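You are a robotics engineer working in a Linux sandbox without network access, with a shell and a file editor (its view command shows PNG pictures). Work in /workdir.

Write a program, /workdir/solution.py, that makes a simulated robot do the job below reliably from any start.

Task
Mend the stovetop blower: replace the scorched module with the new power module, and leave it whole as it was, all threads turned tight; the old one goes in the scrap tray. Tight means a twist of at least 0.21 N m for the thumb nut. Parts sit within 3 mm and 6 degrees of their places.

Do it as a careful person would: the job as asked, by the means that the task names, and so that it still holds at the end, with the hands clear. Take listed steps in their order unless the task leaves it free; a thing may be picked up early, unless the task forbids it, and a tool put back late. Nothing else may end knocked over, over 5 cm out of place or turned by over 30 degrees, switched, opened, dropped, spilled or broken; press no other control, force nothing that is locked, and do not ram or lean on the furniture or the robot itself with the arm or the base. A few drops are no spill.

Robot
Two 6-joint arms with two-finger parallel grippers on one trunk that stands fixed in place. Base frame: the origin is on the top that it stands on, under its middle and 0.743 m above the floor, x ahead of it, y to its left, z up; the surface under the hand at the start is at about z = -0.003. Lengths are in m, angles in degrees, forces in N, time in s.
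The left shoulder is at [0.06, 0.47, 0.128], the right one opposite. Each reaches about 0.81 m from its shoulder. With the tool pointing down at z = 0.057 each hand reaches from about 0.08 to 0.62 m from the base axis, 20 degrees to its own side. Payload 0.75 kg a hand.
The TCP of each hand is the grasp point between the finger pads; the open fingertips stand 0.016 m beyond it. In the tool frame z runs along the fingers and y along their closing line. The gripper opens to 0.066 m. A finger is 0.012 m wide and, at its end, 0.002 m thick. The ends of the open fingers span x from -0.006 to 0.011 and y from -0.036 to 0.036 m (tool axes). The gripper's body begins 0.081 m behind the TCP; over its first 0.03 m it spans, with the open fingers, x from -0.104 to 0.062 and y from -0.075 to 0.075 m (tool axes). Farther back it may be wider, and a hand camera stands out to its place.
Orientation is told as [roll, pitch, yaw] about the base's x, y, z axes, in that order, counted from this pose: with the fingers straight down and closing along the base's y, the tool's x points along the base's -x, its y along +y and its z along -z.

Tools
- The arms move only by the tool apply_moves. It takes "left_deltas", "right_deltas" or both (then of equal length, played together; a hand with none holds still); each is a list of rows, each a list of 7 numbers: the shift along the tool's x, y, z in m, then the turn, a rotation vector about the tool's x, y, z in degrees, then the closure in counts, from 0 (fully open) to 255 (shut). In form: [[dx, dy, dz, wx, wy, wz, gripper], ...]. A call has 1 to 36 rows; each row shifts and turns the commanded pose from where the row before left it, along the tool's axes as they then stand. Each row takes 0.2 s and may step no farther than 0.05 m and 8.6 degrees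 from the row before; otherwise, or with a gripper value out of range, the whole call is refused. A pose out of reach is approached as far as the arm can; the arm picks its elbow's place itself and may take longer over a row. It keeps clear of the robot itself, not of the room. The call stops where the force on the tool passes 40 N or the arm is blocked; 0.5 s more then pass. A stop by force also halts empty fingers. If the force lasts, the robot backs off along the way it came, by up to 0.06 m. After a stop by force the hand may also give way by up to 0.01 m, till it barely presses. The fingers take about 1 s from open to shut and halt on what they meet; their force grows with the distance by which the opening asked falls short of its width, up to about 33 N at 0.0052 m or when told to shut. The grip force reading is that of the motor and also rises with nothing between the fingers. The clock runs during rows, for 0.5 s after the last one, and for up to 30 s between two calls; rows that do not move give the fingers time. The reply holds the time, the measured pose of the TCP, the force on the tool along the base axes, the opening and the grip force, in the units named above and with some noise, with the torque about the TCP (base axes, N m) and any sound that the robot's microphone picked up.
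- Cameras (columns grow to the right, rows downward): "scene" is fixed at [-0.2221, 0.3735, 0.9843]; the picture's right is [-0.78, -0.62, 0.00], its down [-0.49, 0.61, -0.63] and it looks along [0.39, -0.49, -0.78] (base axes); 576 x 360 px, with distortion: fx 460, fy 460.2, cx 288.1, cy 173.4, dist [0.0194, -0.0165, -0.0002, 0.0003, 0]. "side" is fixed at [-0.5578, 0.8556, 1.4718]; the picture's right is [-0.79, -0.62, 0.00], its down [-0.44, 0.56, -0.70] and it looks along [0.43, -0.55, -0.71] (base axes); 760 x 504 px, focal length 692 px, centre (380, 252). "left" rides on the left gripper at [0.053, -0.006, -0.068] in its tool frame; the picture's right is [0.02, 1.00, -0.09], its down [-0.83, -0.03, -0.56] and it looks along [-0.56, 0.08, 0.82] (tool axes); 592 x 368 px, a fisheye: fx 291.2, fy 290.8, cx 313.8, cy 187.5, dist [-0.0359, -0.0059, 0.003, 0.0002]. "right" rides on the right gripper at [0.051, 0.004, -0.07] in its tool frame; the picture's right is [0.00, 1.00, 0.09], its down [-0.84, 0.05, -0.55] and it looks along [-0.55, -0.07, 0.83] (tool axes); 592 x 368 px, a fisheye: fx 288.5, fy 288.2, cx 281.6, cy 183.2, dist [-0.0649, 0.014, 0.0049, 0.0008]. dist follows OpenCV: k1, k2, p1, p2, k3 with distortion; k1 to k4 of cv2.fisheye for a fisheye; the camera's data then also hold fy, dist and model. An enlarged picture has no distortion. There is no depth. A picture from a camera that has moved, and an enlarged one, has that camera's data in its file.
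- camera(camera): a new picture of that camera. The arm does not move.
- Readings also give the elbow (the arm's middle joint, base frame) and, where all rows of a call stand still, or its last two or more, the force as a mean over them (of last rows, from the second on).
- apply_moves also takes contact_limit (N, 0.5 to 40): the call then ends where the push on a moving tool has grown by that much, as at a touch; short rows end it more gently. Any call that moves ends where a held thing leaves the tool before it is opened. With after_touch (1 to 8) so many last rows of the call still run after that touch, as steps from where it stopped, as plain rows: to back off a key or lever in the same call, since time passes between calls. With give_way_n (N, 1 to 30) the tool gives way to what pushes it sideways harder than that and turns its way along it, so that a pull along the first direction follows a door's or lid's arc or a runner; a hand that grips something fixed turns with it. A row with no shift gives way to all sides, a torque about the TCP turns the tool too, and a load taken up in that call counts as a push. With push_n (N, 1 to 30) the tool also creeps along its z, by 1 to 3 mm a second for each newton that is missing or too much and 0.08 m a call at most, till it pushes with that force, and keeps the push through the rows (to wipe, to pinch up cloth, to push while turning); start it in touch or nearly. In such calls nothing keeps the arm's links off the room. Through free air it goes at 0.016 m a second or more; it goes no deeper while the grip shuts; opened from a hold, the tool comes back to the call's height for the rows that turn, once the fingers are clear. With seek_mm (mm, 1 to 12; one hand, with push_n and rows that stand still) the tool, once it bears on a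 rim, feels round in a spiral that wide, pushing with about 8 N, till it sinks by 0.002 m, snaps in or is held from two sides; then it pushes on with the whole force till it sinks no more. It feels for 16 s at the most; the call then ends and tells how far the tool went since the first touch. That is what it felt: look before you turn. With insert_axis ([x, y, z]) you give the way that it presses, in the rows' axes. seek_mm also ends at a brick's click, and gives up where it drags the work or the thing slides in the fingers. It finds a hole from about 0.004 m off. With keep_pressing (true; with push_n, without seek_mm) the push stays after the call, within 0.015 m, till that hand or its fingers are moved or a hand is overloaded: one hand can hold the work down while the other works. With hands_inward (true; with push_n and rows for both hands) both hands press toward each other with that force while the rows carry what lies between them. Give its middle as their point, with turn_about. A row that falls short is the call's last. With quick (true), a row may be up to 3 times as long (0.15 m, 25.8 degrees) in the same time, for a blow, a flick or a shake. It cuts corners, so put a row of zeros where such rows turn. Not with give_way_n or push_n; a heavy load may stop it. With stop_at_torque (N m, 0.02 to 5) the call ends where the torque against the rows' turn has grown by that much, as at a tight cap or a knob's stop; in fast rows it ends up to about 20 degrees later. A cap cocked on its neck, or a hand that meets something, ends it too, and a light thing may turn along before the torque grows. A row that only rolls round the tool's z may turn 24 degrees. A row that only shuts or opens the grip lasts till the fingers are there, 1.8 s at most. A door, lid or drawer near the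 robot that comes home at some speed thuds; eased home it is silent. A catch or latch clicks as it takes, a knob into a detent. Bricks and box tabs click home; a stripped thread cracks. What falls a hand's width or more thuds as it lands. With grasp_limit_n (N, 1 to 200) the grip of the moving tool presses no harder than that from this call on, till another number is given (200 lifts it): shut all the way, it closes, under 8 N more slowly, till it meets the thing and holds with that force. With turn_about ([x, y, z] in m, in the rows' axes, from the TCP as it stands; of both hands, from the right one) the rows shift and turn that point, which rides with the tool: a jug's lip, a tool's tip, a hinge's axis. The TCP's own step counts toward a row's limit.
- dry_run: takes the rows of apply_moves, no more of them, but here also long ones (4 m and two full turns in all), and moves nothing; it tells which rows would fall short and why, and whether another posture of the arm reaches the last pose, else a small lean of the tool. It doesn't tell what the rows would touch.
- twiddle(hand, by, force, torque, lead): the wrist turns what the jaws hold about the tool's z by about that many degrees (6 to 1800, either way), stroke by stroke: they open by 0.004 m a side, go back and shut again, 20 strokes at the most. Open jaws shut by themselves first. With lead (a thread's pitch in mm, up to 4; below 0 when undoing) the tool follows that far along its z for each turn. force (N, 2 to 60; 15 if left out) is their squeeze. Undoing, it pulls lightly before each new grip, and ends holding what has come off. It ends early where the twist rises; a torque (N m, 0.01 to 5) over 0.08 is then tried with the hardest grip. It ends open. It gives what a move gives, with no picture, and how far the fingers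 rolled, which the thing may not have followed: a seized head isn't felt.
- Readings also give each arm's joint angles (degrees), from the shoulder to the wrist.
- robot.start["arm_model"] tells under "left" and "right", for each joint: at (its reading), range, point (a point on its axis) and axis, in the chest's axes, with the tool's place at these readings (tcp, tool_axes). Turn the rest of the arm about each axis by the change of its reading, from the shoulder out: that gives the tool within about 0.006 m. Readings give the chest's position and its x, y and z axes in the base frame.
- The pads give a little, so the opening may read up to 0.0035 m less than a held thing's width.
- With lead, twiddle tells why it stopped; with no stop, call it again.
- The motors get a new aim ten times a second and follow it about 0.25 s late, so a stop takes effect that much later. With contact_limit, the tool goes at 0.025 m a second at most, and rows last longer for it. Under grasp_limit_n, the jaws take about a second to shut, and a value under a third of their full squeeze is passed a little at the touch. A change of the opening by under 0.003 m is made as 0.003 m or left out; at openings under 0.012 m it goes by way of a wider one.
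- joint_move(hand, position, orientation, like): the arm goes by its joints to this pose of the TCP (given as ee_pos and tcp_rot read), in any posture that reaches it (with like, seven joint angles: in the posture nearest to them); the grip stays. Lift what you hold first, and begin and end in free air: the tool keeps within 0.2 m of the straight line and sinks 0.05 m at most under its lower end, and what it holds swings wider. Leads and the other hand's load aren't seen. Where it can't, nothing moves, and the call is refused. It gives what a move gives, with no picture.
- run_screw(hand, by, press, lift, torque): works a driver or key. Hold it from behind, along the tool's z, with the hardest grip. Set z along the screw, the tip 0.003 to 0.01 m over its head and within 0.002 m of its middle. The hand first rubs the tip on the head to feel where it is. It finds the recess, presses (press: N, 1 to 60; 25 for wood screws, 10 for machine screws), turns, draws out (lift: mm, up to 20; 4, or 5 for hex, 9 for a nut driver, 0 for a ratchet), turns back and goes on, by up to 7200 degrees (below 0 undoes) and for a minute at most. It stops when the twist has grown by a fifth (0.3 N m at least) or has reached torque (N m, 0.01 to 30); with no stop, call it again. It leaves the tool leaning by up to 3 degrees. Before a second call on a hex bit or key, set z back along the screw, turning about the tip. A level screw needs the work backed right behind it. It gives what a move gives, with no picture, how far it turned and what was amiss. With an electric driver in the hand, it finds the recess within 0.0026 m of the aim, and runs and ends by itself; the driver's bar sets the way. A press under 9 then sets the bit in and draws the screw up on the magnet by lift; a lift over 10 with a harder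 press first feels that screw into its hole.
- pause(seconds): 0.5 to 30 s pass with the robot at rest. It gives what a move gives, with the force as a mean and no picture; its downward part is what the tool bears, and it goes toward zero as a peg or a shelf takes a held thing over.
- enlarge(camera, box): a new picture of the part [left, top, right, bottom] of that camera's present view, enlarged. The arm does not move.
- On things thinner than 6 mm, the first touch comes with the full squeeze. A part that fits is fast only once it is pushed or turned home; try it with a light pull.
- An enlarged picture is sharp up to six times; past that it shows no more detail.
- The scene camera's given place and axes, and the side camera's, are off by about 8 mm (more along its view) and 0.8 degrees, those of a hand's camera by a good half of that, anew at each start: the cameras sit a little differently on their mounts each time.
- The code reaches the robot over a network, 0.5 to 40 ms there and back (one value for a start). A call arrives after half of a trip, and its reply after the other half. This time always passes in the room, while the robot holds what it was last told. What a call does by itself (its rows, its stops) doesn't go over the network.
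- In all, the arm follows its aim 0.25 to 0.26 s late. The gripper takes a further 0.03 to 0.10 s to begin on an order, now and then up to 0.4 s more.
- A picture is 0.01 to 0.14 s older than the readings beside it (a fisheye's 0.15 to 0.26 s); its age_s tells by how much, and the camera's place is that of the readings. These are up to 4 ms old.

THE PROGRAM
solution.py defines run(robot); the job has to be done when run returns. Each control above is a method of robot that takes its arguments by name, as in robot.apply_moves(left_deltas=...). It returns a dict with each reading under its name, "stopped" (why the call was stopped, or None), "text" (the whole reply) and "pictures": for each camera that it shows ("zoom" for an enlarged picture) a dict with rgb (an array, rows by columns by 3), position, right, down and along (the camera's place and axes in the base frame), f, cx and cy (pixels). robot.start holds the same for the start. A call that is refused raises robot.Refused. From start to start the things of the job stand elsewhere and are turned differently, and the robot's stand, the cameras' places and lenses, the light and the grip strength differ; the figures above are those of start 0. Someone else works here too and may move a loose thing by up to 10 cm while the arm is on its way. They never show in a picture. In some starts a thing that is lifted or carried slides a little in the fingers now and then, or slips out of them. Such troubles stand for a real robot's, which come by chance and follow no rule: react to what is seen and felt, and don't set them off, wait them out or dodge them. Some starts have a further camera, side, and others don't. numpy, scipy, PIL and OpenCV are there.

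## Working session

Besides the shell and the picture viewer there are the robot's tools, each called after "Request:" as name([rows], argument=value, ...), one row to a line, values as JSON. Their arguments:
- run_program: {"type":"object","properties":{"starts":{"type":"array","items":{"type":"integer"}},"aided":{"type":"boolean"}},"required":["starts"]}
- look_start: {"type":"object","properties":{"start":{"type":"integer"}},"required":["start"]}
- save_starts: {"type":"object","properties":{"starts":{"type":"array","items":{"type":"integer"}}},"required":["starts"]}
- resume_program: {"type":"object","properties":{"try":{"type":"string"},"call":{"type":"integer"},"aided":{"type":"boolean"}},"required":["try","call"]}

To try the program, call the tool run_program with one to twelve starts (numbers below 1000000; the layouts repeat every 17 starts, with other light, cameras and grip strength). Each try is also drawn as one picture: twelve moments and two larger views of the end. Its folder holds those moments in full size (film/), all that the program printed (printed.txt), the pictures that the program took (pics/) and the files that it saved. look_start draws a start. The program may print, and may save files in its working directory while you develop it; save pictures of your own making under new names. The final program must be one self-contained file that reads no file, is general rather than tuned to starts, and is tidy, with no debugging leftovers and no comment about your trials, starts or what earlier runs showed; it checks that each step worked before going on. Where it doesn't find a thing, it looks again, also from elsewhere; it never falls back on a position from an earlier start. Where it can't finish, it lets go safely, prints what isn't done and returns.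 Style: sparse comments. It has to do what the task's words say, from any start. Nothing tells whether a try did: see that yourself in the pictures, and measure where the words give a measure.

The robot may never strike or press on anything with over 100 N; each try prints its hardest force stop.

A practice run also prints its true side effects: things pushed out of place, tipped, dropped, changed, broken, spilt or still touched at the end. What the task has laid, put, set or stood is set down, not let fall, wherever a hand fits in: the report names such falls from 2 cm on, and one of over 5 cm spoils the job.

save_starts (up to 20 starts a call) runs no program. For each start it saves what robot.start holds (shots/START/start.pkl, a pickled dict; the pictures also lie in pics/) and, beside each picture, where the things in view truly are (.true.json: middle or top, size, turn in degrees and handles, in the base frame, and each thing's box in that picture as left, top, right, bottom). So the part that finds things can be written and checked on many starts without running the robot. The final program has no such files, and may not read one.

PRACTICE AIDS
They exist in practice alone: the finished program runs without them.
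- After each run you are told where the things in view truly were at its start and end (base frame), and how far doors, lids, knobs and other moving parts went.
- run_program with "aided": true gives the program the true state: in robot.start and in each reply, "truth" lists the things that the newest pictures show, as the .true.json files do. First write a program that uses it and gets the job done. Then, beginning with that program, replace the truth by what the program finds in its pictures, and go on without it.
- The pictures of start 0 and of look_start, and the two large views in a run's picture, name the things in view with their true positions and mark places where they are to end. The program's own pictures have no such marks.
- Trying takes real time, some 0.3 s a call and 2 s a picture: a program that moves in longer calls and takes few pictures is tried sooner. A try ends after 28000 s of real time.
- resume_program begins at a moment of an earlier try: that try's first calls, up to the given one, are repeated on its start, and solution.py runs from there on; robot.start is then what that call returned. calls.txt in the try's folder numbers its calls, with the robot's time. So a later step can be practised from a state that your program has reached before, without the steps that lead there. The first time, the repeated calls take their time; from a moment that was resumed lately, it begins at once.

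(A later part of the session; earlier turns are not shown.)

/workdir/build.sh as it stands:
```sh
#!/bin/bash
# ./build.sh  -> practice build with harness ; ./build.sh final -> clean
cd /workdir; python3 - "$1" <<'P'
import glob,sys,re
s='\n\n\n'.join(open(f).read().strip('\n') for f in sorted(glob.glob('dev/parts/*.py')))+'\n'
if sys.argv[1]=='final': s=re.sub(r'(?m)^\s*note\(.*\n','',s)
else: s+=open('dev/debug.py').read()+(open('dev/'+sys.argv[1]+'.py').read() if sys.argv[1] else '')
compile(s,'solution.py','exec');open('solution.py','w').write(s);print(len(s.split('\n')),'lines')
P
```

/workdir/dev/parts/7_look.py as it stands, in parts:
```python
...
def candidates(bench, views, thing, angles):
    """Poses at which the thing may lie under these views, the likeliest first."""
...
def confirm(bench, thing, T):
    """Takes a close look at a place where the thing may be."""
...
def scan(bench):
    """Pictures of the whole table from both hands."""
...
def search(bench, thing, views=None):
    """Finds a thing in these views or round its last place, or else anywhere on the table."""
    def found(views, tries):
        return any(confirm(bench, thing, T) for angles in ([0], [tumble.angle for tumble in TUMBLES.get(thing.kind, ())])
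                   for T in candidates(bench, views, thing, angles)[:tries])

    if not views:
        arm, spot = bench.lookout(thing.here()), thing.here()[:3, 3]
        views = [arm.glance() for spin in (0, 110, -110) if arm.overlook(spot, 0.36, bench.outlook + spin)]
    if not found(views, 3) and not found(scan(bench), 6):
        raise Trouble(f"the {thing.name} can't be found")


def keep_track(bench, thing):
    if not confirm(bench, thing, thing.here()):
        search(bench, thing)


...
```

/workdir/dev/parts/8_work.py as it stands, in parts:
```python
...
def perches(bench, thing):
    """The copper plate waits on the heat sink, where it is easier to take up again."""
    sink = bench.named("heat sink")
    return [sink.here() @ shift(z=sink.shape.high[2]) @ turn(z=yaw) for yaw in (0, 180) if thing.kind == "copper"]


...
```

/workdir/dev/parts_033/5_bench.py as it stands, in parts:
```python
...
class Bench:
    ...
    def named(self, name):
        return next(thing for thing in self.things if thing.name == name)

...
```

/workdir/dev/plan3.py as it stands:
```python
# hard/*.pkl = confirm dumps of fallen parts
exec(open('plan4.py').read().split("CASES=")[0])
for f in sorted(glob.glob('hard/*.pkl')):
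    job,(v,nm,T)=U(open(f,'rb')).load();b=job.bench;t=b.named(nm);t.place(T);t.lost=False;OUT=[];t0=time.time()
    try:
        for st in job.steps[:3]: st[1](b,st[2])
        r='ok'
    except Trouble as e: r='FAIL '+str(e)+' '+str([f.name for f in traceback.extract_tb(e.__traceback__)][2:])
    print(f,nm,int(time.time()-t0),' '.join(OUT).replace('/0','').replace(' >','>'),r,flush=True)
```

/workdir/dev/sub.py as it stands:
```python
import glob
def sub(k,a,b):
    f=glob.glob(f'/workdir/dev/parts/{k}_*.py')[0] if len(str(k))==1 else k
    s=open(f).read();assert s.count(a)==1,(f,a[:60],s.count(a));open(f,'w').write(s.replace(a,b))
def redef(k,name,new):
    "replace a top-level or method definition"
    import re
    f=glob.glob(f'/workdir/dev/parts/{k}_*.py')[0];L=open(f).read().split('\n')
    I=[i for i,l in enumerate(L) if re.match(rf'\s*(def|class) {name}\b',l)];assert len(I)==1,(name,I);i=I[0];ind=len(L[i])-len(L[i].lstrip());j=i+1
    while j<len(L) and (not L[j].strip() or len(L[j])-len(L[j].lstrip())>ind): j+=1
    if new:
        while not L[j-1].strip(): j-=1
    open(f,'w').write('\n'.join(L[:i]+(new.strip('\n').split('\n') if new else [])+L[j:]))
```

```bash
cd /workdir/dev && cat > /tmp/e5.py <<'E'
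from sub import *
sub(7,'''                   for T in candidates(bench, views, thing, angles)[:tries])

''','''                   for T in candidates(bench, views, thing, angles)[:tries])

    def perched():
        keep_track(bench, bench.named("heat sink"))
        return confirm(bench, thing, perches(bench, thing)[0])

''')
sub(7,'    if not found(views, 3) and not found(scan(bench), 6):','    if not (found(views, 3) or thing.kind == "copper" and perched() or found(scan(bench), 6)):')
E
python3 - < /tmp/e5.py; cd ..; ./build.sh inject; rm -rf runs/033_*/dbg/*.pkl runs/033_*/pics runs/033_*/film; du -sh .
```

```text
1998 lines
876M	.
```

Request:
run_program(starts=[18,21,22,24,25,26,27,28,29,31,32,33], aided=true)

```text
start 18: the program ran to its end; ended at 2042 s after 975 calls; force stops 0; side effects: none; picture: runs/034_start18/film.png
truly, at the start (base frame, m): blower foot middle [0.257, -0.101, 0.076], turned -91.0 degrees; power module middle [0.273, 0.095, -0.001], turned 111.0 degrees; copper plate middle [0.257, -0.101, 0.093], turned -91.0 degrees; heat sink middle [0.257, -0.101, 0.117], turned -91.0 degrees; motor bracket middle [0.243, -0.101, 0.158], turned -91.0 degrees; propeller middle [0.212, -0.1, 0.164], turned -91.0 degrees; thumb nut middle [0.259, -0.048, 0.155], turned -61.0 degrees; thumb nut middle [0.256, -0.154, 0.154], turned -91.0 degrees; scorched module middle [0.257, -0.101, 0.082], turned -91.0 degrees; scrap top [0.218, -0.299, -0.004], turned -89.0 degrees; leaflet middle [0.481, 0.306, 0.118], turned -78.0 degrees; scrap tray middle [0.218, -0.299, 0.004], turned -89.0 degrees
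truly, at the end (base frame, m): blower foot middle [0.255, -0.098, 0.076], turned -93.0 degrees; power module middle [0.254, -0.099, 0.082], turned -3.0 degrees; copper plate middle [0.254, -0.099, 0.093], turned -93.0 degrees; heat sink middle [0.254, -0.099, 0.117], turned -93.0 degrees; motor bracket middle [0.24, -0.097, 0.158], turned -93.0 degrees; propeller middle [0.209, -0.096, 0.164], turned -93.0 degrees; thumb nut middle [0.258, -0.045, 0.154], turned -91.0 degrees; thumb nut middle [0.251, -0.152, 0.154], turned -20.0 degrees; scorched module middle [0.22, -0.301, 0.003], turned -179.0 degrees; scrap top [0.218, -0.299, -0.004], turned -89.0 degrees; leaflet middle [0.481, 0.306, 0.118], turned -78.0 degrees; scrap tray middle [0.218, -0.299, 0.004], turned -89.0 degrees
Mishap: stopped in row 16 (right hand): the held thing left the tool; the commanded pose is now the measured one
inject 405 motor bracket [ 419. -259.   45.]
Mishap: injected
The blower is mended, and the scorched module is in the scrap tray.
975 calls 2643 s

start 21: the program ran to its end; ended at 1562 s after 639 calls; force stops 0; side effects: none; picture: runs/034_start21/film.png
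truly, at the start (base frame, m): blower foot middle [0.185, -0.064, 0.073], turned -92.0 degrees; power module middle [-0.004, -0.181, -0.002], turned -175.0 degrees; copper plate middle [0.185, -0.064, 0.089], turned -92.0 degrees; heat sink middle [0.185, -0.064, 0.113], turned -92.0 degrees; motor bracket middle [0.172, -0.064, 0.153], turned -92.0 degrees; propeller middle [0.141, -0.063, 0.159], turned -92.0 degrees; thumb nut middle [0.187, -0.012, 0.15], turned -33.0 degrees; thumb nut middle [0.183, -0.116, 0.151], turned 156.0 degrees; scorched module middle [0.185, -0.064, 0.079], turned -92.0 degrees; scrap top [0.191, -0.242, -0.004], turned -104.0 degrees; leaflet middle [0.386, 0.395, 0.132], turned -106.0 degrees; scrap tray middle [0.191, -0.242, 0.004], turned -104.0 degrees
truly, at the end (base frame, m): blower foot middle [0.182, -0.063, 0.073], turned -92.0 degrees; power module middle [-0.004, -0.181, -0.002], turned -175.0 degrees; copper plate middle [0.435, -0.301, -0.004], turned -120.0 degrees; heat sink middle [0.024, -0.104, 0.018], turned -140.0 degrees; motor bracket middle [0.331, -0.262, 0.026], turned 90.0 degrees; propeller middle [0.349, -0.262, 0.051], turned 90.0 degrees; thumb nut middle [0.295, -0.141, -0.001], turned 114.0 degrees; thumb nut middle [0.294, -0.081, -0.001], turned 163.0 degrees; scorched module middle [0.182, -0.063, 0.079], turned -92.0 degrees; scrap top [0.191, -0.242, -0.004], turned -104.0 degrees; leaflet middle [0.386, 0.395, 0.132], turned -106.0 degrees; scrap tray middle [0.191, -0.242, 0.004], turned -104.0 degrees
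Mishap: stopped in row 9 (right hand): the held thing left the tool; the commanded pose is now the measured one
Mishap: the heat sink can't be found
Mishap: the heat sink can't be found
Mishap: the heat sink can't be found
Mishap: the heat sink can't be found
Mishap: the heat sink can't be found
Mishap: the hand can't get at the scorched module
Mishap: the hand can't get at the scorched module
Mishap: the hand can't get at the scorched module
Mishap: the hand can't get at the scorched module
Mishap: the hand can't get at the scorched module
Mishap: the hand can't get at the scorched module
Mishap: the hand can't get at the scorched module
Not done: scrap the scorched module; put the power module on; put the copper plate on; put the heat sink on; put the motor bracket on; put the second nut on; put the first nut on; tighten the nuts; clear the left hand; clear the right hand.
639 calls 1806 s

start 22: the program ran to its end; ended at 1254 s after 515 calls; force stops 0; side effects: none; picture: runs/034_start22/film.png
truly, at the start (base frame, m): blower foot middle [0.2, 0.204, 0.074], turned -121.0 degrees; power module middle [0.098, -0.159, -0.001], turned -124.0 degrees; copper plate middle [0.2, 0.204, 0.09], turned -121.0 degrees; heat sink middle [0.2, 0.204, 0.114], turned -121.0 degrees; motor bracket middle [0.188, 0.211, 0.153], turned -121.0 degrees; propeller middle [0.162, 0.227, 0.159], turned -121.0 degrees; thumb nut middle [0.226, 0.249, 0.151], turned -158.0 degrees; thumb nut middle [0.173, 0.16, 0.151], turned -180.0 degrees; scrap top [0.155, -0.021, -0.003], turned -62.0 degrees; leaflet middle [0.447, 0.245, 0.127], turned -97.0 degrees
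truly, at the end (base frame, m): blower foot middle [0.197, 0.203, 0.074], turned -120.0 degrees; power module middle [0.197, 0.203, 0.08], turned 150.0 degrees; copper plate middle [0.197, 0.203, 0.09], turned -120.0 degrees; heat sink middle [0.197, 0.203, 0.114], turned -120.0 degrees; motor bracket middle [0.173, 0.224, 0.154], turned -137.0 degrees; propeller middle [0.152, 0.246, 0.154], turned -137.0 degrees; thumb nut middle [0.232, 0.36, 0.0], turned -72.0 degrees; thumb nut middle [0.095, 0.08, 0.0], turned -106.0 degrees; scorched module middle [0.154, -0.015, 0.003], turned 29.0 degrees; scrap top [0.155, -0.021, -0.003], turned -62.0 degrees; leaflet middle [0.447, 0.245, 0.127], turned -97.0 degrees
inject 197 second nut [178. 160. 155.]
Mishap: injected
inject 445 motor bracket [201. 208. 171.]
Mishap: injected
Mishap: the hand can't get at the motor bracket
Mishap: the hand can't get at the motor bracket
Mishap: the hand can't get at the motor bracket
Mishap: the hand can't get at the motor bracket
Mishap: the hand can't get at the motor bracket
Mishap: the hand can't get at the motor bracket
Not done: put the motor bracket on; put the second nut on; put the first nut on; tighten the nuts; clear the left hand; clear the right hand.
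515 calls 1612 s

start 24: the program ran to its end; ended at 1068 s after 416 calls; force stops 0; side effects: sf burnt was dropped, not set down; picture: runs/034_start24/film.png
truly, at the start (base frame, m): blower foot middle [0.199, 0.185, 0.067], turned -107.0 degrees; power module middle [0.172, -0.008, -0.003], turned -82.0 degrees; copper plate middle [0.199, 0.185, 0.082], turned -107.0 degrees; heat sink middle [0.199, 0.185, 0.105], turned -107.0 degrees; motor bracket middle [0.187, 0.188, 0.142], turned -107.0 degrees; propeller middle [0.159, 0.197, 0.148], turned -107.0 degrees; thumb nut middle [0.213, 0.231, 0.14], turned 102.0 degrees; thumb nut middle [0.185, 0.138, 0.138], turned -107.0 degrees; scrap top [0.223, -0.11, -0.005], turned 130.0 degrees; leaflet middle [0.398, 0.236, 0.123], turned -94.0 degrees
truly, at the end (base frame, m): blower foot middle [0.199, 0.184, 0.067], turned -107.0 degrees; power module middle [0.172, -0.008, -0.003], turned -82.0 degrees; copper plate middle [0.044, 0.276, 0.043], turned 30.0 degrees; heat sink middle [0.044, 0.282, 0.009], turned 30.0 degrees; motor bracket middle [0.042, 0.164, 0.023], turned 30.0 degrees; propeller middle [0.051, 0.149, 0.047], turned 30.0 degrees; thumb nut middle [0.104, 0.083, -0.002], turned -52.0 degrees; thumb nut middle [0.239, 0.363, -0.002], turned -168.0 degrees; scorched module middle [0.048, 0.269, 0.034], turned 20.0 degrees; scrap top [0.223, -0.11, -0.005], turned 130.0 degrees; leaflet middle [0.398, 0.236, 0.123], turned -94.0 degrees
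Mishap: the fingers missed the scorched module
Mishap: the fingers missed the scorched module
Mishap: the fingers missed the scorched module
Mishap: the fingers missed the scorched module
Mishap: the fingers missed the scorched module
Mishap: the fingers missed the scorched module
Mishap: the fingers missed the scorched module
Not done: scrap the scorched module; put the power module on; put the copper plate on; put the heat sink on; put the motor bracket on; put the second nut on; put the first nut on; tighten the nuts; clear the left hand; clear the right hand.
416 calls 1372 s

start 25: the program ran to its end; ended at 2022 s after 1058 calls; force stops 0; side effects: none; picture: runs/034_start25/film.png
truly, at the start (base frame, m): blower foot middle [0.132, 0.002, 0.068], turned -72.0 degrees; power module middle [0.04, -0.147, -0.004], turned -155.0 degrees; copper plate middle [0.132, 0.002, 0.084], turned -72.0 degrees; heat sink middle [0.132, 0.002, 0.107], turned -72.0 degrees; motor bracket middle [0.12, -0.002, 0.145], turned -72.0 degrees; propeller middle [0.092, -0.012, 0.15], turned -72.0 degrees; thumb nut middle [0.117, 0.049, 0.141], turned 54.0 degrees; thumb nut middle [0.148, -0.046, 0.142], turned 105.0 degrees; scorched module middle [0.132, 0.002, 0.074], turned -72.0 degrees; scrap top [0.22, -0.119, -0.006], turned 24.0 degrees; scrap tray middle [0.22, -0.119, 0.002], turned 24.0 degrees; leaflet middle [0.363, 0.297, 0.133], turned -78.0 degrees
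truly, at the end (base frame, m): blower foot middle [0.124, 0.004, 0.068], turned -68.0 degrees; power module middle [0.125, 0.004, 0.074], turned 112.0 degrees; copper plate middle [0.124, 0.004, 0.084], turned -68.0 degrees; heat sink middle [0.125, 0.005, 0.107], turned -68.0 degrees; motor bracket middle [0.113, -0.001, 0.145], turned -68.0 degrees; propeller middle [0.086, -0.012, 0.15], turned -68.0 degrees; thumb nut middle [0.106, 0.05, 0.141], turned 84.0 degrees; thumb nut middle [0.143, -0.042, 0.141], turned -131.0 degrees; scorched module middle [0.219, -0.119, 0.0], turned 113.0 degrees; scrap top [0.22, -0.119, -0.006], turned 24.0 degrees; leaflet middle [0.363, 0.297, 0.133], turned -78.0 degrees
Mishap: stopped in row 11 (right hand): the held thing left the tool; the commanded pose is now the measured one
Mishap: stopped in row 6 (right hand): the held thing left the tool; the commanded pose is now the measured one
inject 447 copper plate [ 317. -221.  173.]
Mishap: injected
The blower is mended, and the scorched module is in the scrap tray.
1058 calls 2590 s

start 26: the program ran to its end; ended at 2583 s after 1288 calls; force stops 0; side effects: none; picture: runs/034_start26/film.png
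truly, at the start (base frame, m): blower foot middle [0.136, -0.013, 0.077], turned -100.0 degrees; power module middle [0.043, -0.113, 0.002], turned -159.0 degrees; copper plate middle [0.136, -0.013, 0.093], turned -100.0 degrees; heat sink middle [0.136, -0.013, 0.117], turned -100.0 degrees; motor bracket middle [0.123, -0.01, 0.157], turned -100.0 degrees; propeller middle [0.093, -0.005, 0.163], turned -100.0 degrees; thumb nut middle [0.146, 0.038, 0.155], turned -116.0 degrees; thumb nut middle [0.127, -0.064, 0.153], turned -100.0 degrees; scorched module middle [0.136, -0.013, 0.083], turned -100.0 degrees; scrap top [0.222, -0.257, 0.0], turned -89.0 degrees; leaflet middle [0.326, 0.369, 0.12], turned -76.0 degrees; scrap tray middle [0.222, -0.257, 0.008], turned -89.0 degrees
truly, at the end (base frame, m): blower foot middle [0.141, -0.013, 0.077], turned -100.0 degrees; power module middle [0.141, -0.012, 0.083], turned -10.0 degrees; copper plate middle [0.141, -0.012, 0.093], turned -100.0 degrees; heat sink middle [0.141, -0.012, 0.117], turned -100.0 degrees; motor bracket middle [0.128, -0.01, 0.157], turned -99.0 degrees; propeller middle [0.098, -0.005, 0.163], turned -99.0 degrees; thumb nut middle [0.15, 0.039, 0.153], turned -5.0 degrees; thumb nut middle [0.132, -0.064, 0.153], turned -166.0 degrees; scorched module middle [0.22, -0.26, 0.006], turned 1.0 degrees; scrap top [0.222, -0.257, 0.0], turned -89.0 degrees; leaflet middle [0.326, 0.369, 0.12], turned -76.0 degrees; scrap tray middle [0.222, -0.257, 0.008], turned -89.0 degrees
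inject 441 heat sink [ 339. -180.  163.]
Mishap: injected
Mishap: the heat sink can't be found
The blower is mended, and the scorched module is in the scrap tray.
1288 calls 3267 s

start 27: the program ran to its end; ended at 1078 s after 447 calls; force stops 0; side effects: none; picture: runs/034_start27/film.png
truly, at the start (base frame, m): blower foot middle [0.131, 0.097, 0.071], turned -32.0 degrees; power module middle [0.106, -0.274, 0.004], turned 159.0 degrees; heat sink middle [0.131, 0.097, 0.107], turned -32.0 degrees; motor bracket middle [0.125, 0.087, 0.142], turned -32.0 degrees; propeller middle [0.11, 0.063, 0.147], turned -32.0 degrees; thumb nut middle [0.092, 0.122, 0.14], turned 25.0 degrees; thumb nut middle [0.17, 0.072, 0.14], turned -42.0 degrees; scrap top [0.254, -0.13, 0.002], turned 128.0 degrees; leaflet middle [0.421, 0.205, 0.123], turned -103.0 degrees
truly, at the end (base frame, m): blower foot middle [0.142, 0.11, 0.071], turned -28.0 degrees; power module middle [0.106, -0.274, 0.004], turned 159.0 degrees; copper plate middle [-0.008, 0.18, 0.049], turned -90.0 degrees; heat sink middle [-0.007, 0.181, 0.016], turned -90.0 degrees; motor bracket middle [0.171, 0.243, 0.029], turned -30.0 degrees; propeller middle [0.162, 0.228, 0.052], turned -30.0 degrees; thumb nut middle [0.074, 0.223, 0.005], turned -85.0 degrees; thumb nut middle [0.25, 0.301, 0.005], turned -148.0 degrees; scorched module middle [-0.008, 0.18, 0.039], turned -90.0 degrees; scrap top [0.254, -0.13, 0.002], turned 128.0 degrees; leaflet middle [0.421, 0.205, 0.123], turned -103.0 degrees; scrap tray middle [0.254, -0.13, 0.01], turned 128.0 degrees
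Mishap: the blower has turned
Mishap: the hand doesn't fit where it has to go
Mishap: the hand doesn't fit where it has to go
Mishap: the fingers missed the scorched module
Mishap: the fingers missed the scorched module
Mishap: the fingers missed the scorched module
Mishap: the fingers missed the scorched module
Mishap: the fingers missed the scorched module
Mishap: the fingers missed the scorched module
Mishap: the fingers missed the scorched module
Not done: scrap the scorched module; put the power module on; put the copper plate on; put the heat sink on; put the motor bracket on; put the second nut on; put the first nut on; tighten the nuts; clear the left hand; clear the right hand.
447 calls 1320 s

start 28: the program ran to its end; ended at 1652 s after 706 calls; force stops 0; side effects: none; picture: runs/034_start28/film.png
truly, at the start (base frame, m): blower foot middle [0.154, -0.141, 0.067], turned -108.0 degrees; power module middle [0.111, 0.012, 0.0], turned 51.0 degrees; copper plate middle [0.154, -0.141, 0.081], turned -108.0 degrees; heat sink middle [0.154, -0.141, 0.102], turned -108.0 degrees; motor bracket middle [0.143, -0.138, 0.138], turned -108.0 degrees; propeller middle [0.117, -0.129, 0.143], turned -108.0 degrees; thumb nut middle [0.169, -0.097, 0.136], turned 8.0 degrees; thumb nut middle [0.14, -0.185, 0.134], turned -108.0 degrees; scorched module middle [0.154, -0.141, 0.072], turned -108.0 degrees; scrap top [0.023, -0.307, -0.002], turned -163.0 degrees; leaflet middle [0.46, 0.161, 0.135], turned -97.0 degrees
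truly, at the end (base frame, m): blower foot middle [0.154, -0.14, 0.067], turned -129.0 degrees; power module middle [0.154, -0.139, 0.072], turned 51.0 degrees; copper plate middle [0.155, -0.139, 0.081], turned -129.0 degrees; heat sink middle [0.154, -0.14, 0.102], turned 51.0 degrees; motor bracket middle [0.145, -0.132, 0.138], turned -129.0 degrees; propeller middle [0.123, -0.115, 0.143], turned -129.0 degrees; thumb nut middle [0.183, -0.103, 0.135], turned 55.0 degrees; thumb nut middle [0.125, -0.176, 0.134], turned -103.0 degrees; scorched module middle [0.018, -0.31, 0.003], turned -73.0 degrees; scrap top [0.023, -0.307, -0.002], turned -163.0 degrees; leaflet middle [0.46, 0.161, 0.135], turned -97.0 degrees; scrap tray middle [0.023, -0.307, 0.006], turned -163.0 degrees
inject 155 first nut [ 259. -163.    6.]
Mishap: injected
inject 464 motor bracket [ 151. -142.  156.]
Mishap: injected
The blower is mended, and the scorched module is in the scrap tray.
706 calls 2202 s

start 29: the program ran to its end; ended at 1847 s after 648 calls; force stops 6, the hardest at 47 N; side effects: none; picture: runs/034_start29/film.png
truly, at the start (base frame, m): blower foot middle [0.092, -0.126, 0.072], turned -137.0 degrees; power module middle [0.207, -0.093, 0.004], turned -137.0 degrees; copper plate middle [0.092, -0.126, 0.087], turned -137.0 degrees; heat sink middle [0.092, -0.126, 0.108], turned -137.0 degrees; motor bracket middle [0.084, -0.117, 0.144], turned -137.0 degrees; propeller middle [0.065, -0.097, 0.15], turned -137.0 degrees; thumb nut middle [0.126, -0.094, 0.141], turned -137.0 degrees; thumb nut middle [0.058, -0.159, 0.141], turned 100.0 degrees; scorched module middle [0.092, -0.126, 0.077], turned -137.0 degrees; scrap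 top [0.237, -0.335, 0.003], turned -92.0 degrees; leaflet middle [0.39, 0.294, 0.133], turned -91.0 degrees; scrap tray middle [0.237, -0.335, 0.011], turned -92.0 degrees
truly, at the end (base frame, m): blower foot middle [0.1, -0.154, 0.072], turned -130.0 degrees; power module middle [0.207, -0.093, 0.004], turned -137.0 degrees; copper plate middle [0.1, -0.154, 0.087], turned -130.0 degrees; heat sink middle [0.1, -0.154, 0.108], turned -130.0 degrees; motor bracket middle [0.053, -0.142, 0.14], turned -88.0 degrees; propeller middle [0.024, -0.143, 0.139], turned -88.0 degrees; thumb nut middle [0.165, -0.205, 0.006], turned 167.0 degrees; thumb nut middle [0.145, -0.244, 0.006], turned 108.0 degrees; scorched module middle [0.1, -0.154, 0.077], turned -130.0 degrees; scrap top [0.237, -0.335, 0.003], turned -92.0 degrees; leaflet middle [0.39, 0.294, 0.133], turned -91.0 degrees; scrap tray middle [0.237, -0.335, 0.011], turned -92.0 degrees
inject 185 second nut [  48. -158.  158.]
Mishap: injected
inject 233 motor bracket [  81. -122.  221.]
Mishap: injected
Mishap: the motor bracket can't be found
Mishap: the motor bracket can't be found
Mishap: the motor bracket can't be found
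Mishap: the motor bracket can't be found
Mishap: the fingers missed the heat sink
Mishap: stopped in row 5 (right hand): the force on the tool passed its limit at 46 N (the readings are from after the stop); the commanded pose is now the measured one
Mishap: stopped in row 5 (right hand): the force on the tool passed its limit at 47 N (the readings are from after the stop); the commanded pose is now the measured one
Mishap: stopped in row 5 (right hand): the force on the tool passed its limit at 45 N (the readings are from after the stop); the commanded pose is now the measured one
Mishap: stopped in row 5 (right hand): the force on the tool passed its limit at 47 N (the readings are from after the stop); the commanded pose is now the measured one
Mishap: stopped in row 5 (right hand): the force on the tool passed its limit at 44 N (the readings are from after the stop); the commanded pose is now the measured one
Mishap: stopped in row 5 (right hand): the force on the tool passed its limit at 45 N (the readings are from after the stop); the commanded pose is now the measured one
Not done: take the heat sink off; take the copper plate off; scrap the scorched module; put the power module on; put the copper plate on; put the heat sink on; put the motor bracket on; put the second nut on; put the first nut on; tighten the nuts; clear the left hand; clear the right hand.
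648 calls 2488 s

start 31: the program ran to its end; ended at 2282 s after 979 calls; force stops 0; side effects: none; picture: runs/034_start31/film.png
truly, at the start (base frame, m): blower foot middle [0.083, 0.171, 0.07], turned -122.0 degrees; power module middle [0.204, -0.013, 0.003], turned -113.0 degrees; copper plate middle [0.083, 0.171, 0.085], turned -122.0 degrees; heat sink middle [0.083, 0.171, 0.107], turned -122.0 degrees; motor bracket middle [0.073, 0.177, 0.143], turned -122.0 degrees; propeller middle [0.049, 0.192, 0.148], turned -122.0 degrees; thumb nut middle [0.108, 0.21, 0.139], turned -122.0 degrees; thumb nut middle [0.059, 0.131, 0.141], turned -42.0 degrees; scrap top [0.158, -0.248, 0.001], turned -89.0 degrees; leaflet middle [0.382, 0.276, 0.14], turned -96.0 degrees; scrap tray middle [0.158, -0.248, 0.009], turned -89.0 degrees
truly, at the end (base frame, m): blower foot middle [0.073, 0.201, 0.07], turned -153.0 degrees; power module middle [0.073, 0.201, 0.076], turned -153.0 degrees; copper plate middle [0.072, 0.201, 0.085], turned -152.0 degrees; heat sink middle [0.073, 0.201, 0.107], turned -152.0 degrees; motor bracket middle [0.067, 0.213, 0.143], turned -153.0 degrees; propeller middle [0.055, 0.237, 0.148], turned -153.0 degrees; thumb nut middle [0.114, 0.222, 0.139], turned -10.0 degrees; thumb nut middle [0.031, 0.179, 0.139], turned -82.0 degrees; scorched module middle [0.157, -0.25, 0.007], turned -180.0 degrees; scrap top [0.157, -0.248, 0.001], turned -89.0 degrees; leaflet middle [0.382, 0.276, 0.14], turned -96.0 degrees; scrap tray middle [0.157, -0.248, 0.009], turned -89.0 degrees
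inject 272 motor bracket [ 77. 169. 148.]
Mishap: injected
inject 311 heat sink [ 76. 171. 145.]
Mishap: injected
inject 468 copper plate [138.  64. 185.]
Mishap: injected
The blower is mended, and the scorched module is in the scrap tray.
979 calls 2847 s

start 32: the program ran to its end; ended at 1324 s after 552 calls; force stops 0; side effects: none; picture: runs/034_start32/film.png
truly, at the start (base frame, m): blower foot middle [0.163, -0.01, 0.07], turned -66.0 degrees; power module middle [0.177, 0.148, 0.003], turned 120.0 degrees; copper plate middle [0.163, -0.01, 0.084], turned -66.0 degrees; heat sink middle [0.163, -0.01, 0.105], turned -66.0 degrees; motor bracket middle [0.152, -0.015, 0.141], turned -66.0 degrees; propeller middle [0.127, -0.026, 0.146], turned -66.0 degrees; thumb nut middle [0.145, 0.032, 0.137], turned -66.0 degrees; thumb nut middle [0.182, -0.052, 0.139], turned 33.0 degrees; scorched module middle [0.163, -0.01, 0.075], turned -66.0 degrees; scrap top [0.196, -0.244, 0.001], turned -96.0 degrees; leaflet middle [0.394, 0.283, 0.129], turned -91.0 degrees; scrap tray middle [0.196, -0.244, 0.009], turned -96.0 degrees
truly, at the end (base frame, m): blower foot middle [0.15, -0.018, 0.07], turned -61.0 degrees; power module middle [0.15, -0.018, 0.075], turned 29.0 degrees; copper plate middle [0.149, -0.018, 0.084], turned -61.0 degrees; heat sink middle [0.052, -0.14, 0.015], turned -116.0 degrees; motor bracket middle [0.33, -0.182, 0.028], turned 90.0 degrees; propeller middle [0.347, -0.182, 0.05], turned 90.0 degrees; thumb nut middle [0.236, -0.124, 0.004], turned -100.0 degrees; thumb nut middle [0.275, -0.081, 0.004], turned -75.0 degrees; scorched module middle [0.198, -0.245, 0.007], turned 174.0 degrees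; scrap top [0.196, -0.244, 0.001], turned -96.0 degrees; leaflet middle [0.394, 0.283, 0.129], turned -91.0 degrees; scrap tray middle [0.196, -0.244, 0.009], turned -96.0 degrees
inject 339 heat sink [121. -52. 178.]
Mishap: injected
Mishap: the hand can't get at the heat sink
Mishap: the hand can't get at the heat sink
Mishap: the hand can't get at the heat sink
Mishap: the hand can't get at the heat sink
Mishap: the hand can't get at the heat sink
Mishap: the hand can't get at the heat sink
Mishap: the hand can't get at the heat sink
Not done: put the heat sink on; put the motor bracket on; put the second nut on; put the first nut on; tighten the nuts; clear the left hand; clear the right hand.
552 calls 1560 s

start 33: the program ran to its end; ended at 2241 s after 1102 calls; force stops 0; side effects: none; picture: runs/034_start33/film.png
truly, at the start (base frame, m): blower foot middle [0.161, 0.017, 0.072], turned -108.0 degrees; power module middle [0.199, 0.189, 0.005], turned -54.0 degrees; copper plate middle [0.161, 0.017, 0.087], turned -107.0 degrees; heat sink middle [0.161, 0.017, 0.109], turned -107.0 degrees; motor bracket middle [0.149, 0.02, 0.145], turned -107.0 degrees; propeller middle [0.122, 0.029, 0.15], turned -107.0 degrees; thumb nut middle [0.175, 0.061, 0.142], turned -11.0 degrees; thumb nut middle [0.147, -0.028, 0.141], turned -107.0 degrees; scorched module middle [0.161, 0.017, 0.078], turned -107.0 degrees; scrap top [0.09, -0.226, 0.003], turned -23.0 degrees; leaflet middle [0.446, 0.29, 0.139], turned -86.0 degrees; scrap tray middle [0.09, -0.226, 0.011], turned -23.0 degrees
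truly, at the end (base frame, m): blower foot middle [0.172, 0.019, 0.072], turned -108.0 degrees; power module middle [0.172, 0.019, 0.078], turned 162.0 degrees; copper plate middle [0.172, 0.019, 0.087], turned -108.0 degrees; heat sink middle [0.172, 0.019, 0.109], turned -108.0 degrees; motor bracket middle [0.16, 0.022, 0.145], turned -108.0 degrees; propeller middle [0.134, 0.031, 0.15], turned -108.0 degrees; thumb nut middle [0.186, 0.063, 0.141], turned 5.0 degrees; thumb nut middle [0.157, -0.026, 0.141], turned -16.0 degrees; scorched module middle [0.094, -0.227, 0.008], turned 68.0 degrees; scrap top [0.09, -0.226, 0.003], turned -23.0 degrees; leaflet middle [0.446, 0.29, 0.139], turned -86.0 degrees; scrap tray middle [0.09, -0.226, 0.011], turned -23.0 degrees
inject 220 second nut [300. 162.  33.]
Mishap: injected
inject 262 heat sink [162.  10. 154.]
Mishap: injected
inject 323 scorched module [ 114. -124.  155.]
Mishap: injected
The blower is mended, and the scorched module is in the scrap tray.
1102 calls 2831 s
```

```bash
cd /workdir; grep -n '"copper":' dev/sol_032.py | head -3; for k in 24 27; do n=$(grep '===== take_off copper' runs/034_start$k/log.txt | cut -d' ' -f1); ./lg 034_start$k $n $((n+34)) | cut -c1-120; grep 'calibrated\|tuned' runs/034_start$k/log.txt | head -2; done; for d in runs/03[34]_*; do echo -n "${d#runs/} "; grep -A4 '===== take_off copper' <(grep -v moved $d/log.txt | grep -v ' grip ') | grep 'closed\|look' | head -3 | sed 's/.*\[//; s/\]//' | awk '{printf "%s/%s,%s  ",$3,$4,$5}'; echo; done
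```

```text
164:SEAT = {"foot": 0, "module": 78, "copper": 90, "sink": 98, "bracket": 136, "nut": 144}
193:    if kind == "copper":
913:SYMMETRY = {"nut": 20, "module": 90, "copper": 180, "sink": 180, "tray": 180, "bracket": 360, "foot": 360}
294 look heat sink .65 [.3 .3 -.4 0 0 .2]
294 ===== take_off copper plate 780 1154
294 grip copper plate 9.94
295 grip copper plate 9.94
297 look blower .63 [-.3 -.8 -2.2 .2 .4 -.1]
301 closed copper plate -.30 [.3 .2 -1.3 .1 0 .2]
303 look copper plate .75 [-.3 -1.2 .6 .4 -.2 0]
304 !! None ['heard: thud']
305 look copper plate .79 [-1.1 -.1 -1.0 .8 -.7 .4]
307 touch .10 9.93
308 touch -.00 9.93
312 look copper plate .74 [2.0 -2.6 .1 0 0 .1]
312 ===== scrap scorched module 816 1192
315 confirm scrap tray .56 [219.1 -112.9 -.2]
315 grip scorched module 7.70
316 grip scorched module 7.70
319 look blower .54 [.5 -.4 1.2 0 -.3 .4]
323 closed scorched module -38.90 [-1.2 .1 -.9 0 0 .2]
323 AGAIN the fingers missed the scorched module
328 confirm scrap tray .53 [219.6 -113.2 .5]
328 grip scorched module 7.72
46 calibrated 0.27 [0.0 -0.1 0.2 -0.3 0.3 -0.0 -0.3 0.4 -0.2 0.1 -0.3 -0.7 0.7 -0.6 0.0 -0.2 -0.1 0.1 -0.1 -0.1 0.2 -0.5 1.1 -0.4]
46 tuned [195.8 183.5 -5.7] -107.29 97.25
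291 look heat sink .68 [0 .1 -.1 -.1 0 .1]
291 ===== take_off copper plate 707 1022
291 grip copper plate 9.86
292 grip copper plate 9.86
294 look blower .57 [1.5 -1.0 -1.9 -.1 -.2 -.2]
298 closed copper plate -.69 [-.8 -.1 -1.0 -.2 0 -.4]
300 look copper plate .77 [-.9 -.1 1.8 -.1 -.2 0]
302 look copper plate .71 [-.2 .1 -.2 -.1 .2 .2]
304 touch .15 9.80
305 touch -.01 9.81
309 look copper plate .68 [.6 .7 -.7 -.1 0 -.2]
309 ===== scrap scorched module 741 1061
312 confirm scrap tray .54 [258.9 -134.8 4.9]
312 grip scorched module 1.85
312 grip scorched module 10.80
313 grip scorched module 10.80
316 look blower .54 [-1.6 .3 .8 .2 .2 0]
320 closed scorched module -37.29 [-1.3 .5 -1.0 .1 .3 .1]
320 AGAIN the fingers missed the scorched module
325 confirm scrap tray .52 [259.4 -135.3 4.7]
325 grip scorched module -2.28
325 grip scorched module 10.80
54 calibrated 0.49 [0.0 0.2 -0.1 1.4 -1.4 0.0 0.3 -0.7 -0.4 -0.8 -0.7 -0.1 -0.2 -0.1 1.0 -0.3 -0.2 -0.2 -0.4 0.0 0.2 -1.4 0.7 1.4]
54 tuned [136.6 95.7 -4.7] -32.32 93.22
033_start0 -0.8/-0.1,0.2  0.7/-0.4,-0.1  -0.4/0.1,0.1  
033_start1 -0.2/0.2,-0.0  -0.6/0.2,-0.2  -1.8/-0.7,0.1  
033_start10 
033_start13 0.1/0.2,-0.0  -1.2/0.1,0.0  -1.1/-0.5,0.7  
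033_start14 -1.2/0.1,-0.0  -1.2/-0.1,-0.0  0.6/-0.5,-0.2  
033_start16 -1.0/-0.1,-0.2  -0.7/0.2,-0.2  -0.5/-0.9,0.2  
033_start2 
033_start3 0.1/0.0,0.0  -0.5/0.1,-0.2  -1.0/-0.3,0.6  
033_start5 -0.3/0.2,-0.1  -1.0/-0.2,-0.0  -0.8/-0.6,0.8  
033_start6 -0.2/0.2,-0.1  -1.7/0.1,-0.1  -0.3/-0.5,0.5  
033_start7 0.1/0.1,0.1  -1.8/0.5,0.2  -6.5/0.1,0.3  
033_start9 -0.7/0.1,-0.0  0.6/0.2,-0.2  -0.0/0.9,-1.2  
034_start18 0.0/0.2,0.0  0.0/0.2,0.0  -0.9/-0.9,0.0  
034_start21 -2.1/0.1,-0.1  -0.7/0.0,0.0  0.4/-0.8,0.6  
034_start22 -1.6/-0.0,-0.1  -0.9/0.1,-0.1  0.6/-0.4,0.5  
034_start24 -2.2/0.2,0.4  -1.3/0.1,0.0  0.6/0.4,-0.2  
034_start25 -0.7/0.0,-0.0  -0.5/0.0,-0.3  0.3/-0.5,-0.2  
034_start26 -0.7/-0.0,-0.3  -0.9/0.2,0.2  -0.8/0.9,-0.3  
034_start27 -1.9/-0.1,-0.2  -1.0/-0.2,-0.0  1.8/-0.1,-0.2  
034_start28 0.1/0.0,-0.0  0.4/0.7,0.5  -0.6/0.7,-0.4  
034_start29 
034_start31 -0.1/0.1,-0.2  0.0/-0.1,-0.3  -0.0/-0.6,0.1  
034_start32 -0.0/0.1,-0.0  -1.3/-0.6,0.2  -1.8/-1.5,-0.4  
034_start33 -1.4/0.1,-0.0  -1.0/0.1,0.0  1.0/-0.8,0.7  
```

```bash
cd /workdir && cat > mv_ <<'E'
#!/usr/bin/env python3
# mv_ RUNGLOB : blower motion per step (sum of look corrections)
import sys,glob,numpy as np
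for d in sorted(glob.glob('/workdir/runs/'+sys.argv[1])):
    out=[];cur=None
    for l in open(d+'/log.txt'):
        w=l.replace('[',' ').replace(']',' ').split()
        if len(w)>2 and w[1]=='=====': cur=[w[0]+':'+w[2][:4]+w[3][:3],np.zeros(6),0];out.append(cur)
        if len(w)>2 and w[1]=='look' and w[2]=='blower': v=np.array(w[-6:],float);cur[1]+=v;cur[2]+=1
    print(d.split('/')[-1].replace('_start',':'),*['%s(%d,%d,%d°/%d)'%(n,*v[[0,1,5]].round(),c) for n,v,c in out if abs(v[:2]).max()>5 or abs(v[5])>3])
E
chmod +x mv_; ./mv_ '03[34]_*'; ./tw '034_start31' | cut -c1-260 | head -24; ./tw '034_start28' | cut -c1-260 | head; ./ag 034_start27 6 1 | head -24
```

```text
033:0
033:1
033:10
033:13
033:14 609:put_fir(15,-9,-7°/15) 724:tigh176(-3,3,-6°/16)
033:16 875:tigh195(5,4,-3°/43)
033:2 77:takefir(-6,-1,2°/25)
033:3 567:put_sec(-4,2,-4°/15)
033:5
033:6
033:7
033:9
034:18 74:takefir(-3,6,-1°/22)
034:21
034:22
034:24
034:25 73:takefir(-7,-5,4°/22) 678:tigh145(-2,6,-3°/32)
034:26 753:put_fir(7,-7,1°/12) 910:tigh201(1,11,-1°/34)
034:27 77:takefir(-1,-7,5°/22) 309:scrasco(4,19,6°/8)
034:28 73:takefir(-5,0,0°/14) 529:put_fir(3,-4,-9°/14) 629:tigh153(-1,3,-10°/7)
034:29 583:takehea(15,-22,6°/8)
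034:31 608:put_sec(-7,11,-4°/15) 711:put_fir(8,2,0°/16) 835:tigh207(-10,16,-25°/13)
034:32 74:takefir(-13,-5,4°/20)
034:33 637:put_fir(9,1,-3°/11)
## 31
835 tighten 2070: <0.9> 3 5 1 8 <0.5> 9 12 14 22 <0.5> 20 26 30 34 35 31 38 (-3,3,-6°) <0.6> 34 31 31 35 36 31 34 26 31 22 (-6,11,-16°) <0.4> =f1
   <1.4> 14 17 19 14 <1.7> 23 22 24 25 29 <1.1> 33 29 33 33 36 32 39 40 <1.5> =s1
   <0.1> 23 56 (-1,2,-3°) <0.6> =f2
   <1.4> 45 <0.4> =s2
   
## 28
629 tighten 1536: <0.5> 29 27 22 8 24 32 <0.9> 32 37 39 39 <1.7> =f1
   <0.5> 11 27 46 (4,-1,-4°) <0.7> =s2
   <-0.1> 8 -2 21 39 44 (-4,4,-5°) <1.2> =f2
   
## 034_start27
106 look blower .51 [1.0 1.4 -.2 .4 -.2 .9]
106 misfit first nut .70 [.1 -.1 2.6 0 0 0]
106 off centre [-.1 -.4 -.1] 32.70
109 look blower .53 [.1 -2.4 .5 -.2 0 .4]
109 misfit first nut .66 [0 -.3 3.2 0 0 0]
109 off centre [.7 2.6 -.5] 32.10
109 AGAIN the blower has turned
110 AGAIN the hand doesn't fit where it has to go
111 AGAIN the hand doesn't fit where it has to go
113 stroke room 40 7.69 112.08 [-84.9 2.7 101.2 1.3 77.7 12.1]
312 confirm scrap tray .54 [258.9 -134.8 4.9]
312 grip scorched module 1.85
312 grip scorched module 10.80
313 grip scorched module 10.80
316 look blower .54 [-1.6 .3 .8 .2 .2 0]
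320 closed scorched module -37.29 [-1.3 .5 -1.0 .1 .3 .1]
320 AGAIN the fingers missed the scorched module
325 confirm scrap tray .52 [259.4 -135.3 4.7]
325 grip scorched module -2.28
325 grip scorched module 10.80
326 grip scorched module 10.80
329 look blower .54 [.5 -.9 -.8 -.4 -.3 -.1]
335 closed scorched module 5.91 [-.7 .9 -1.8 .5 0 -.4]
```

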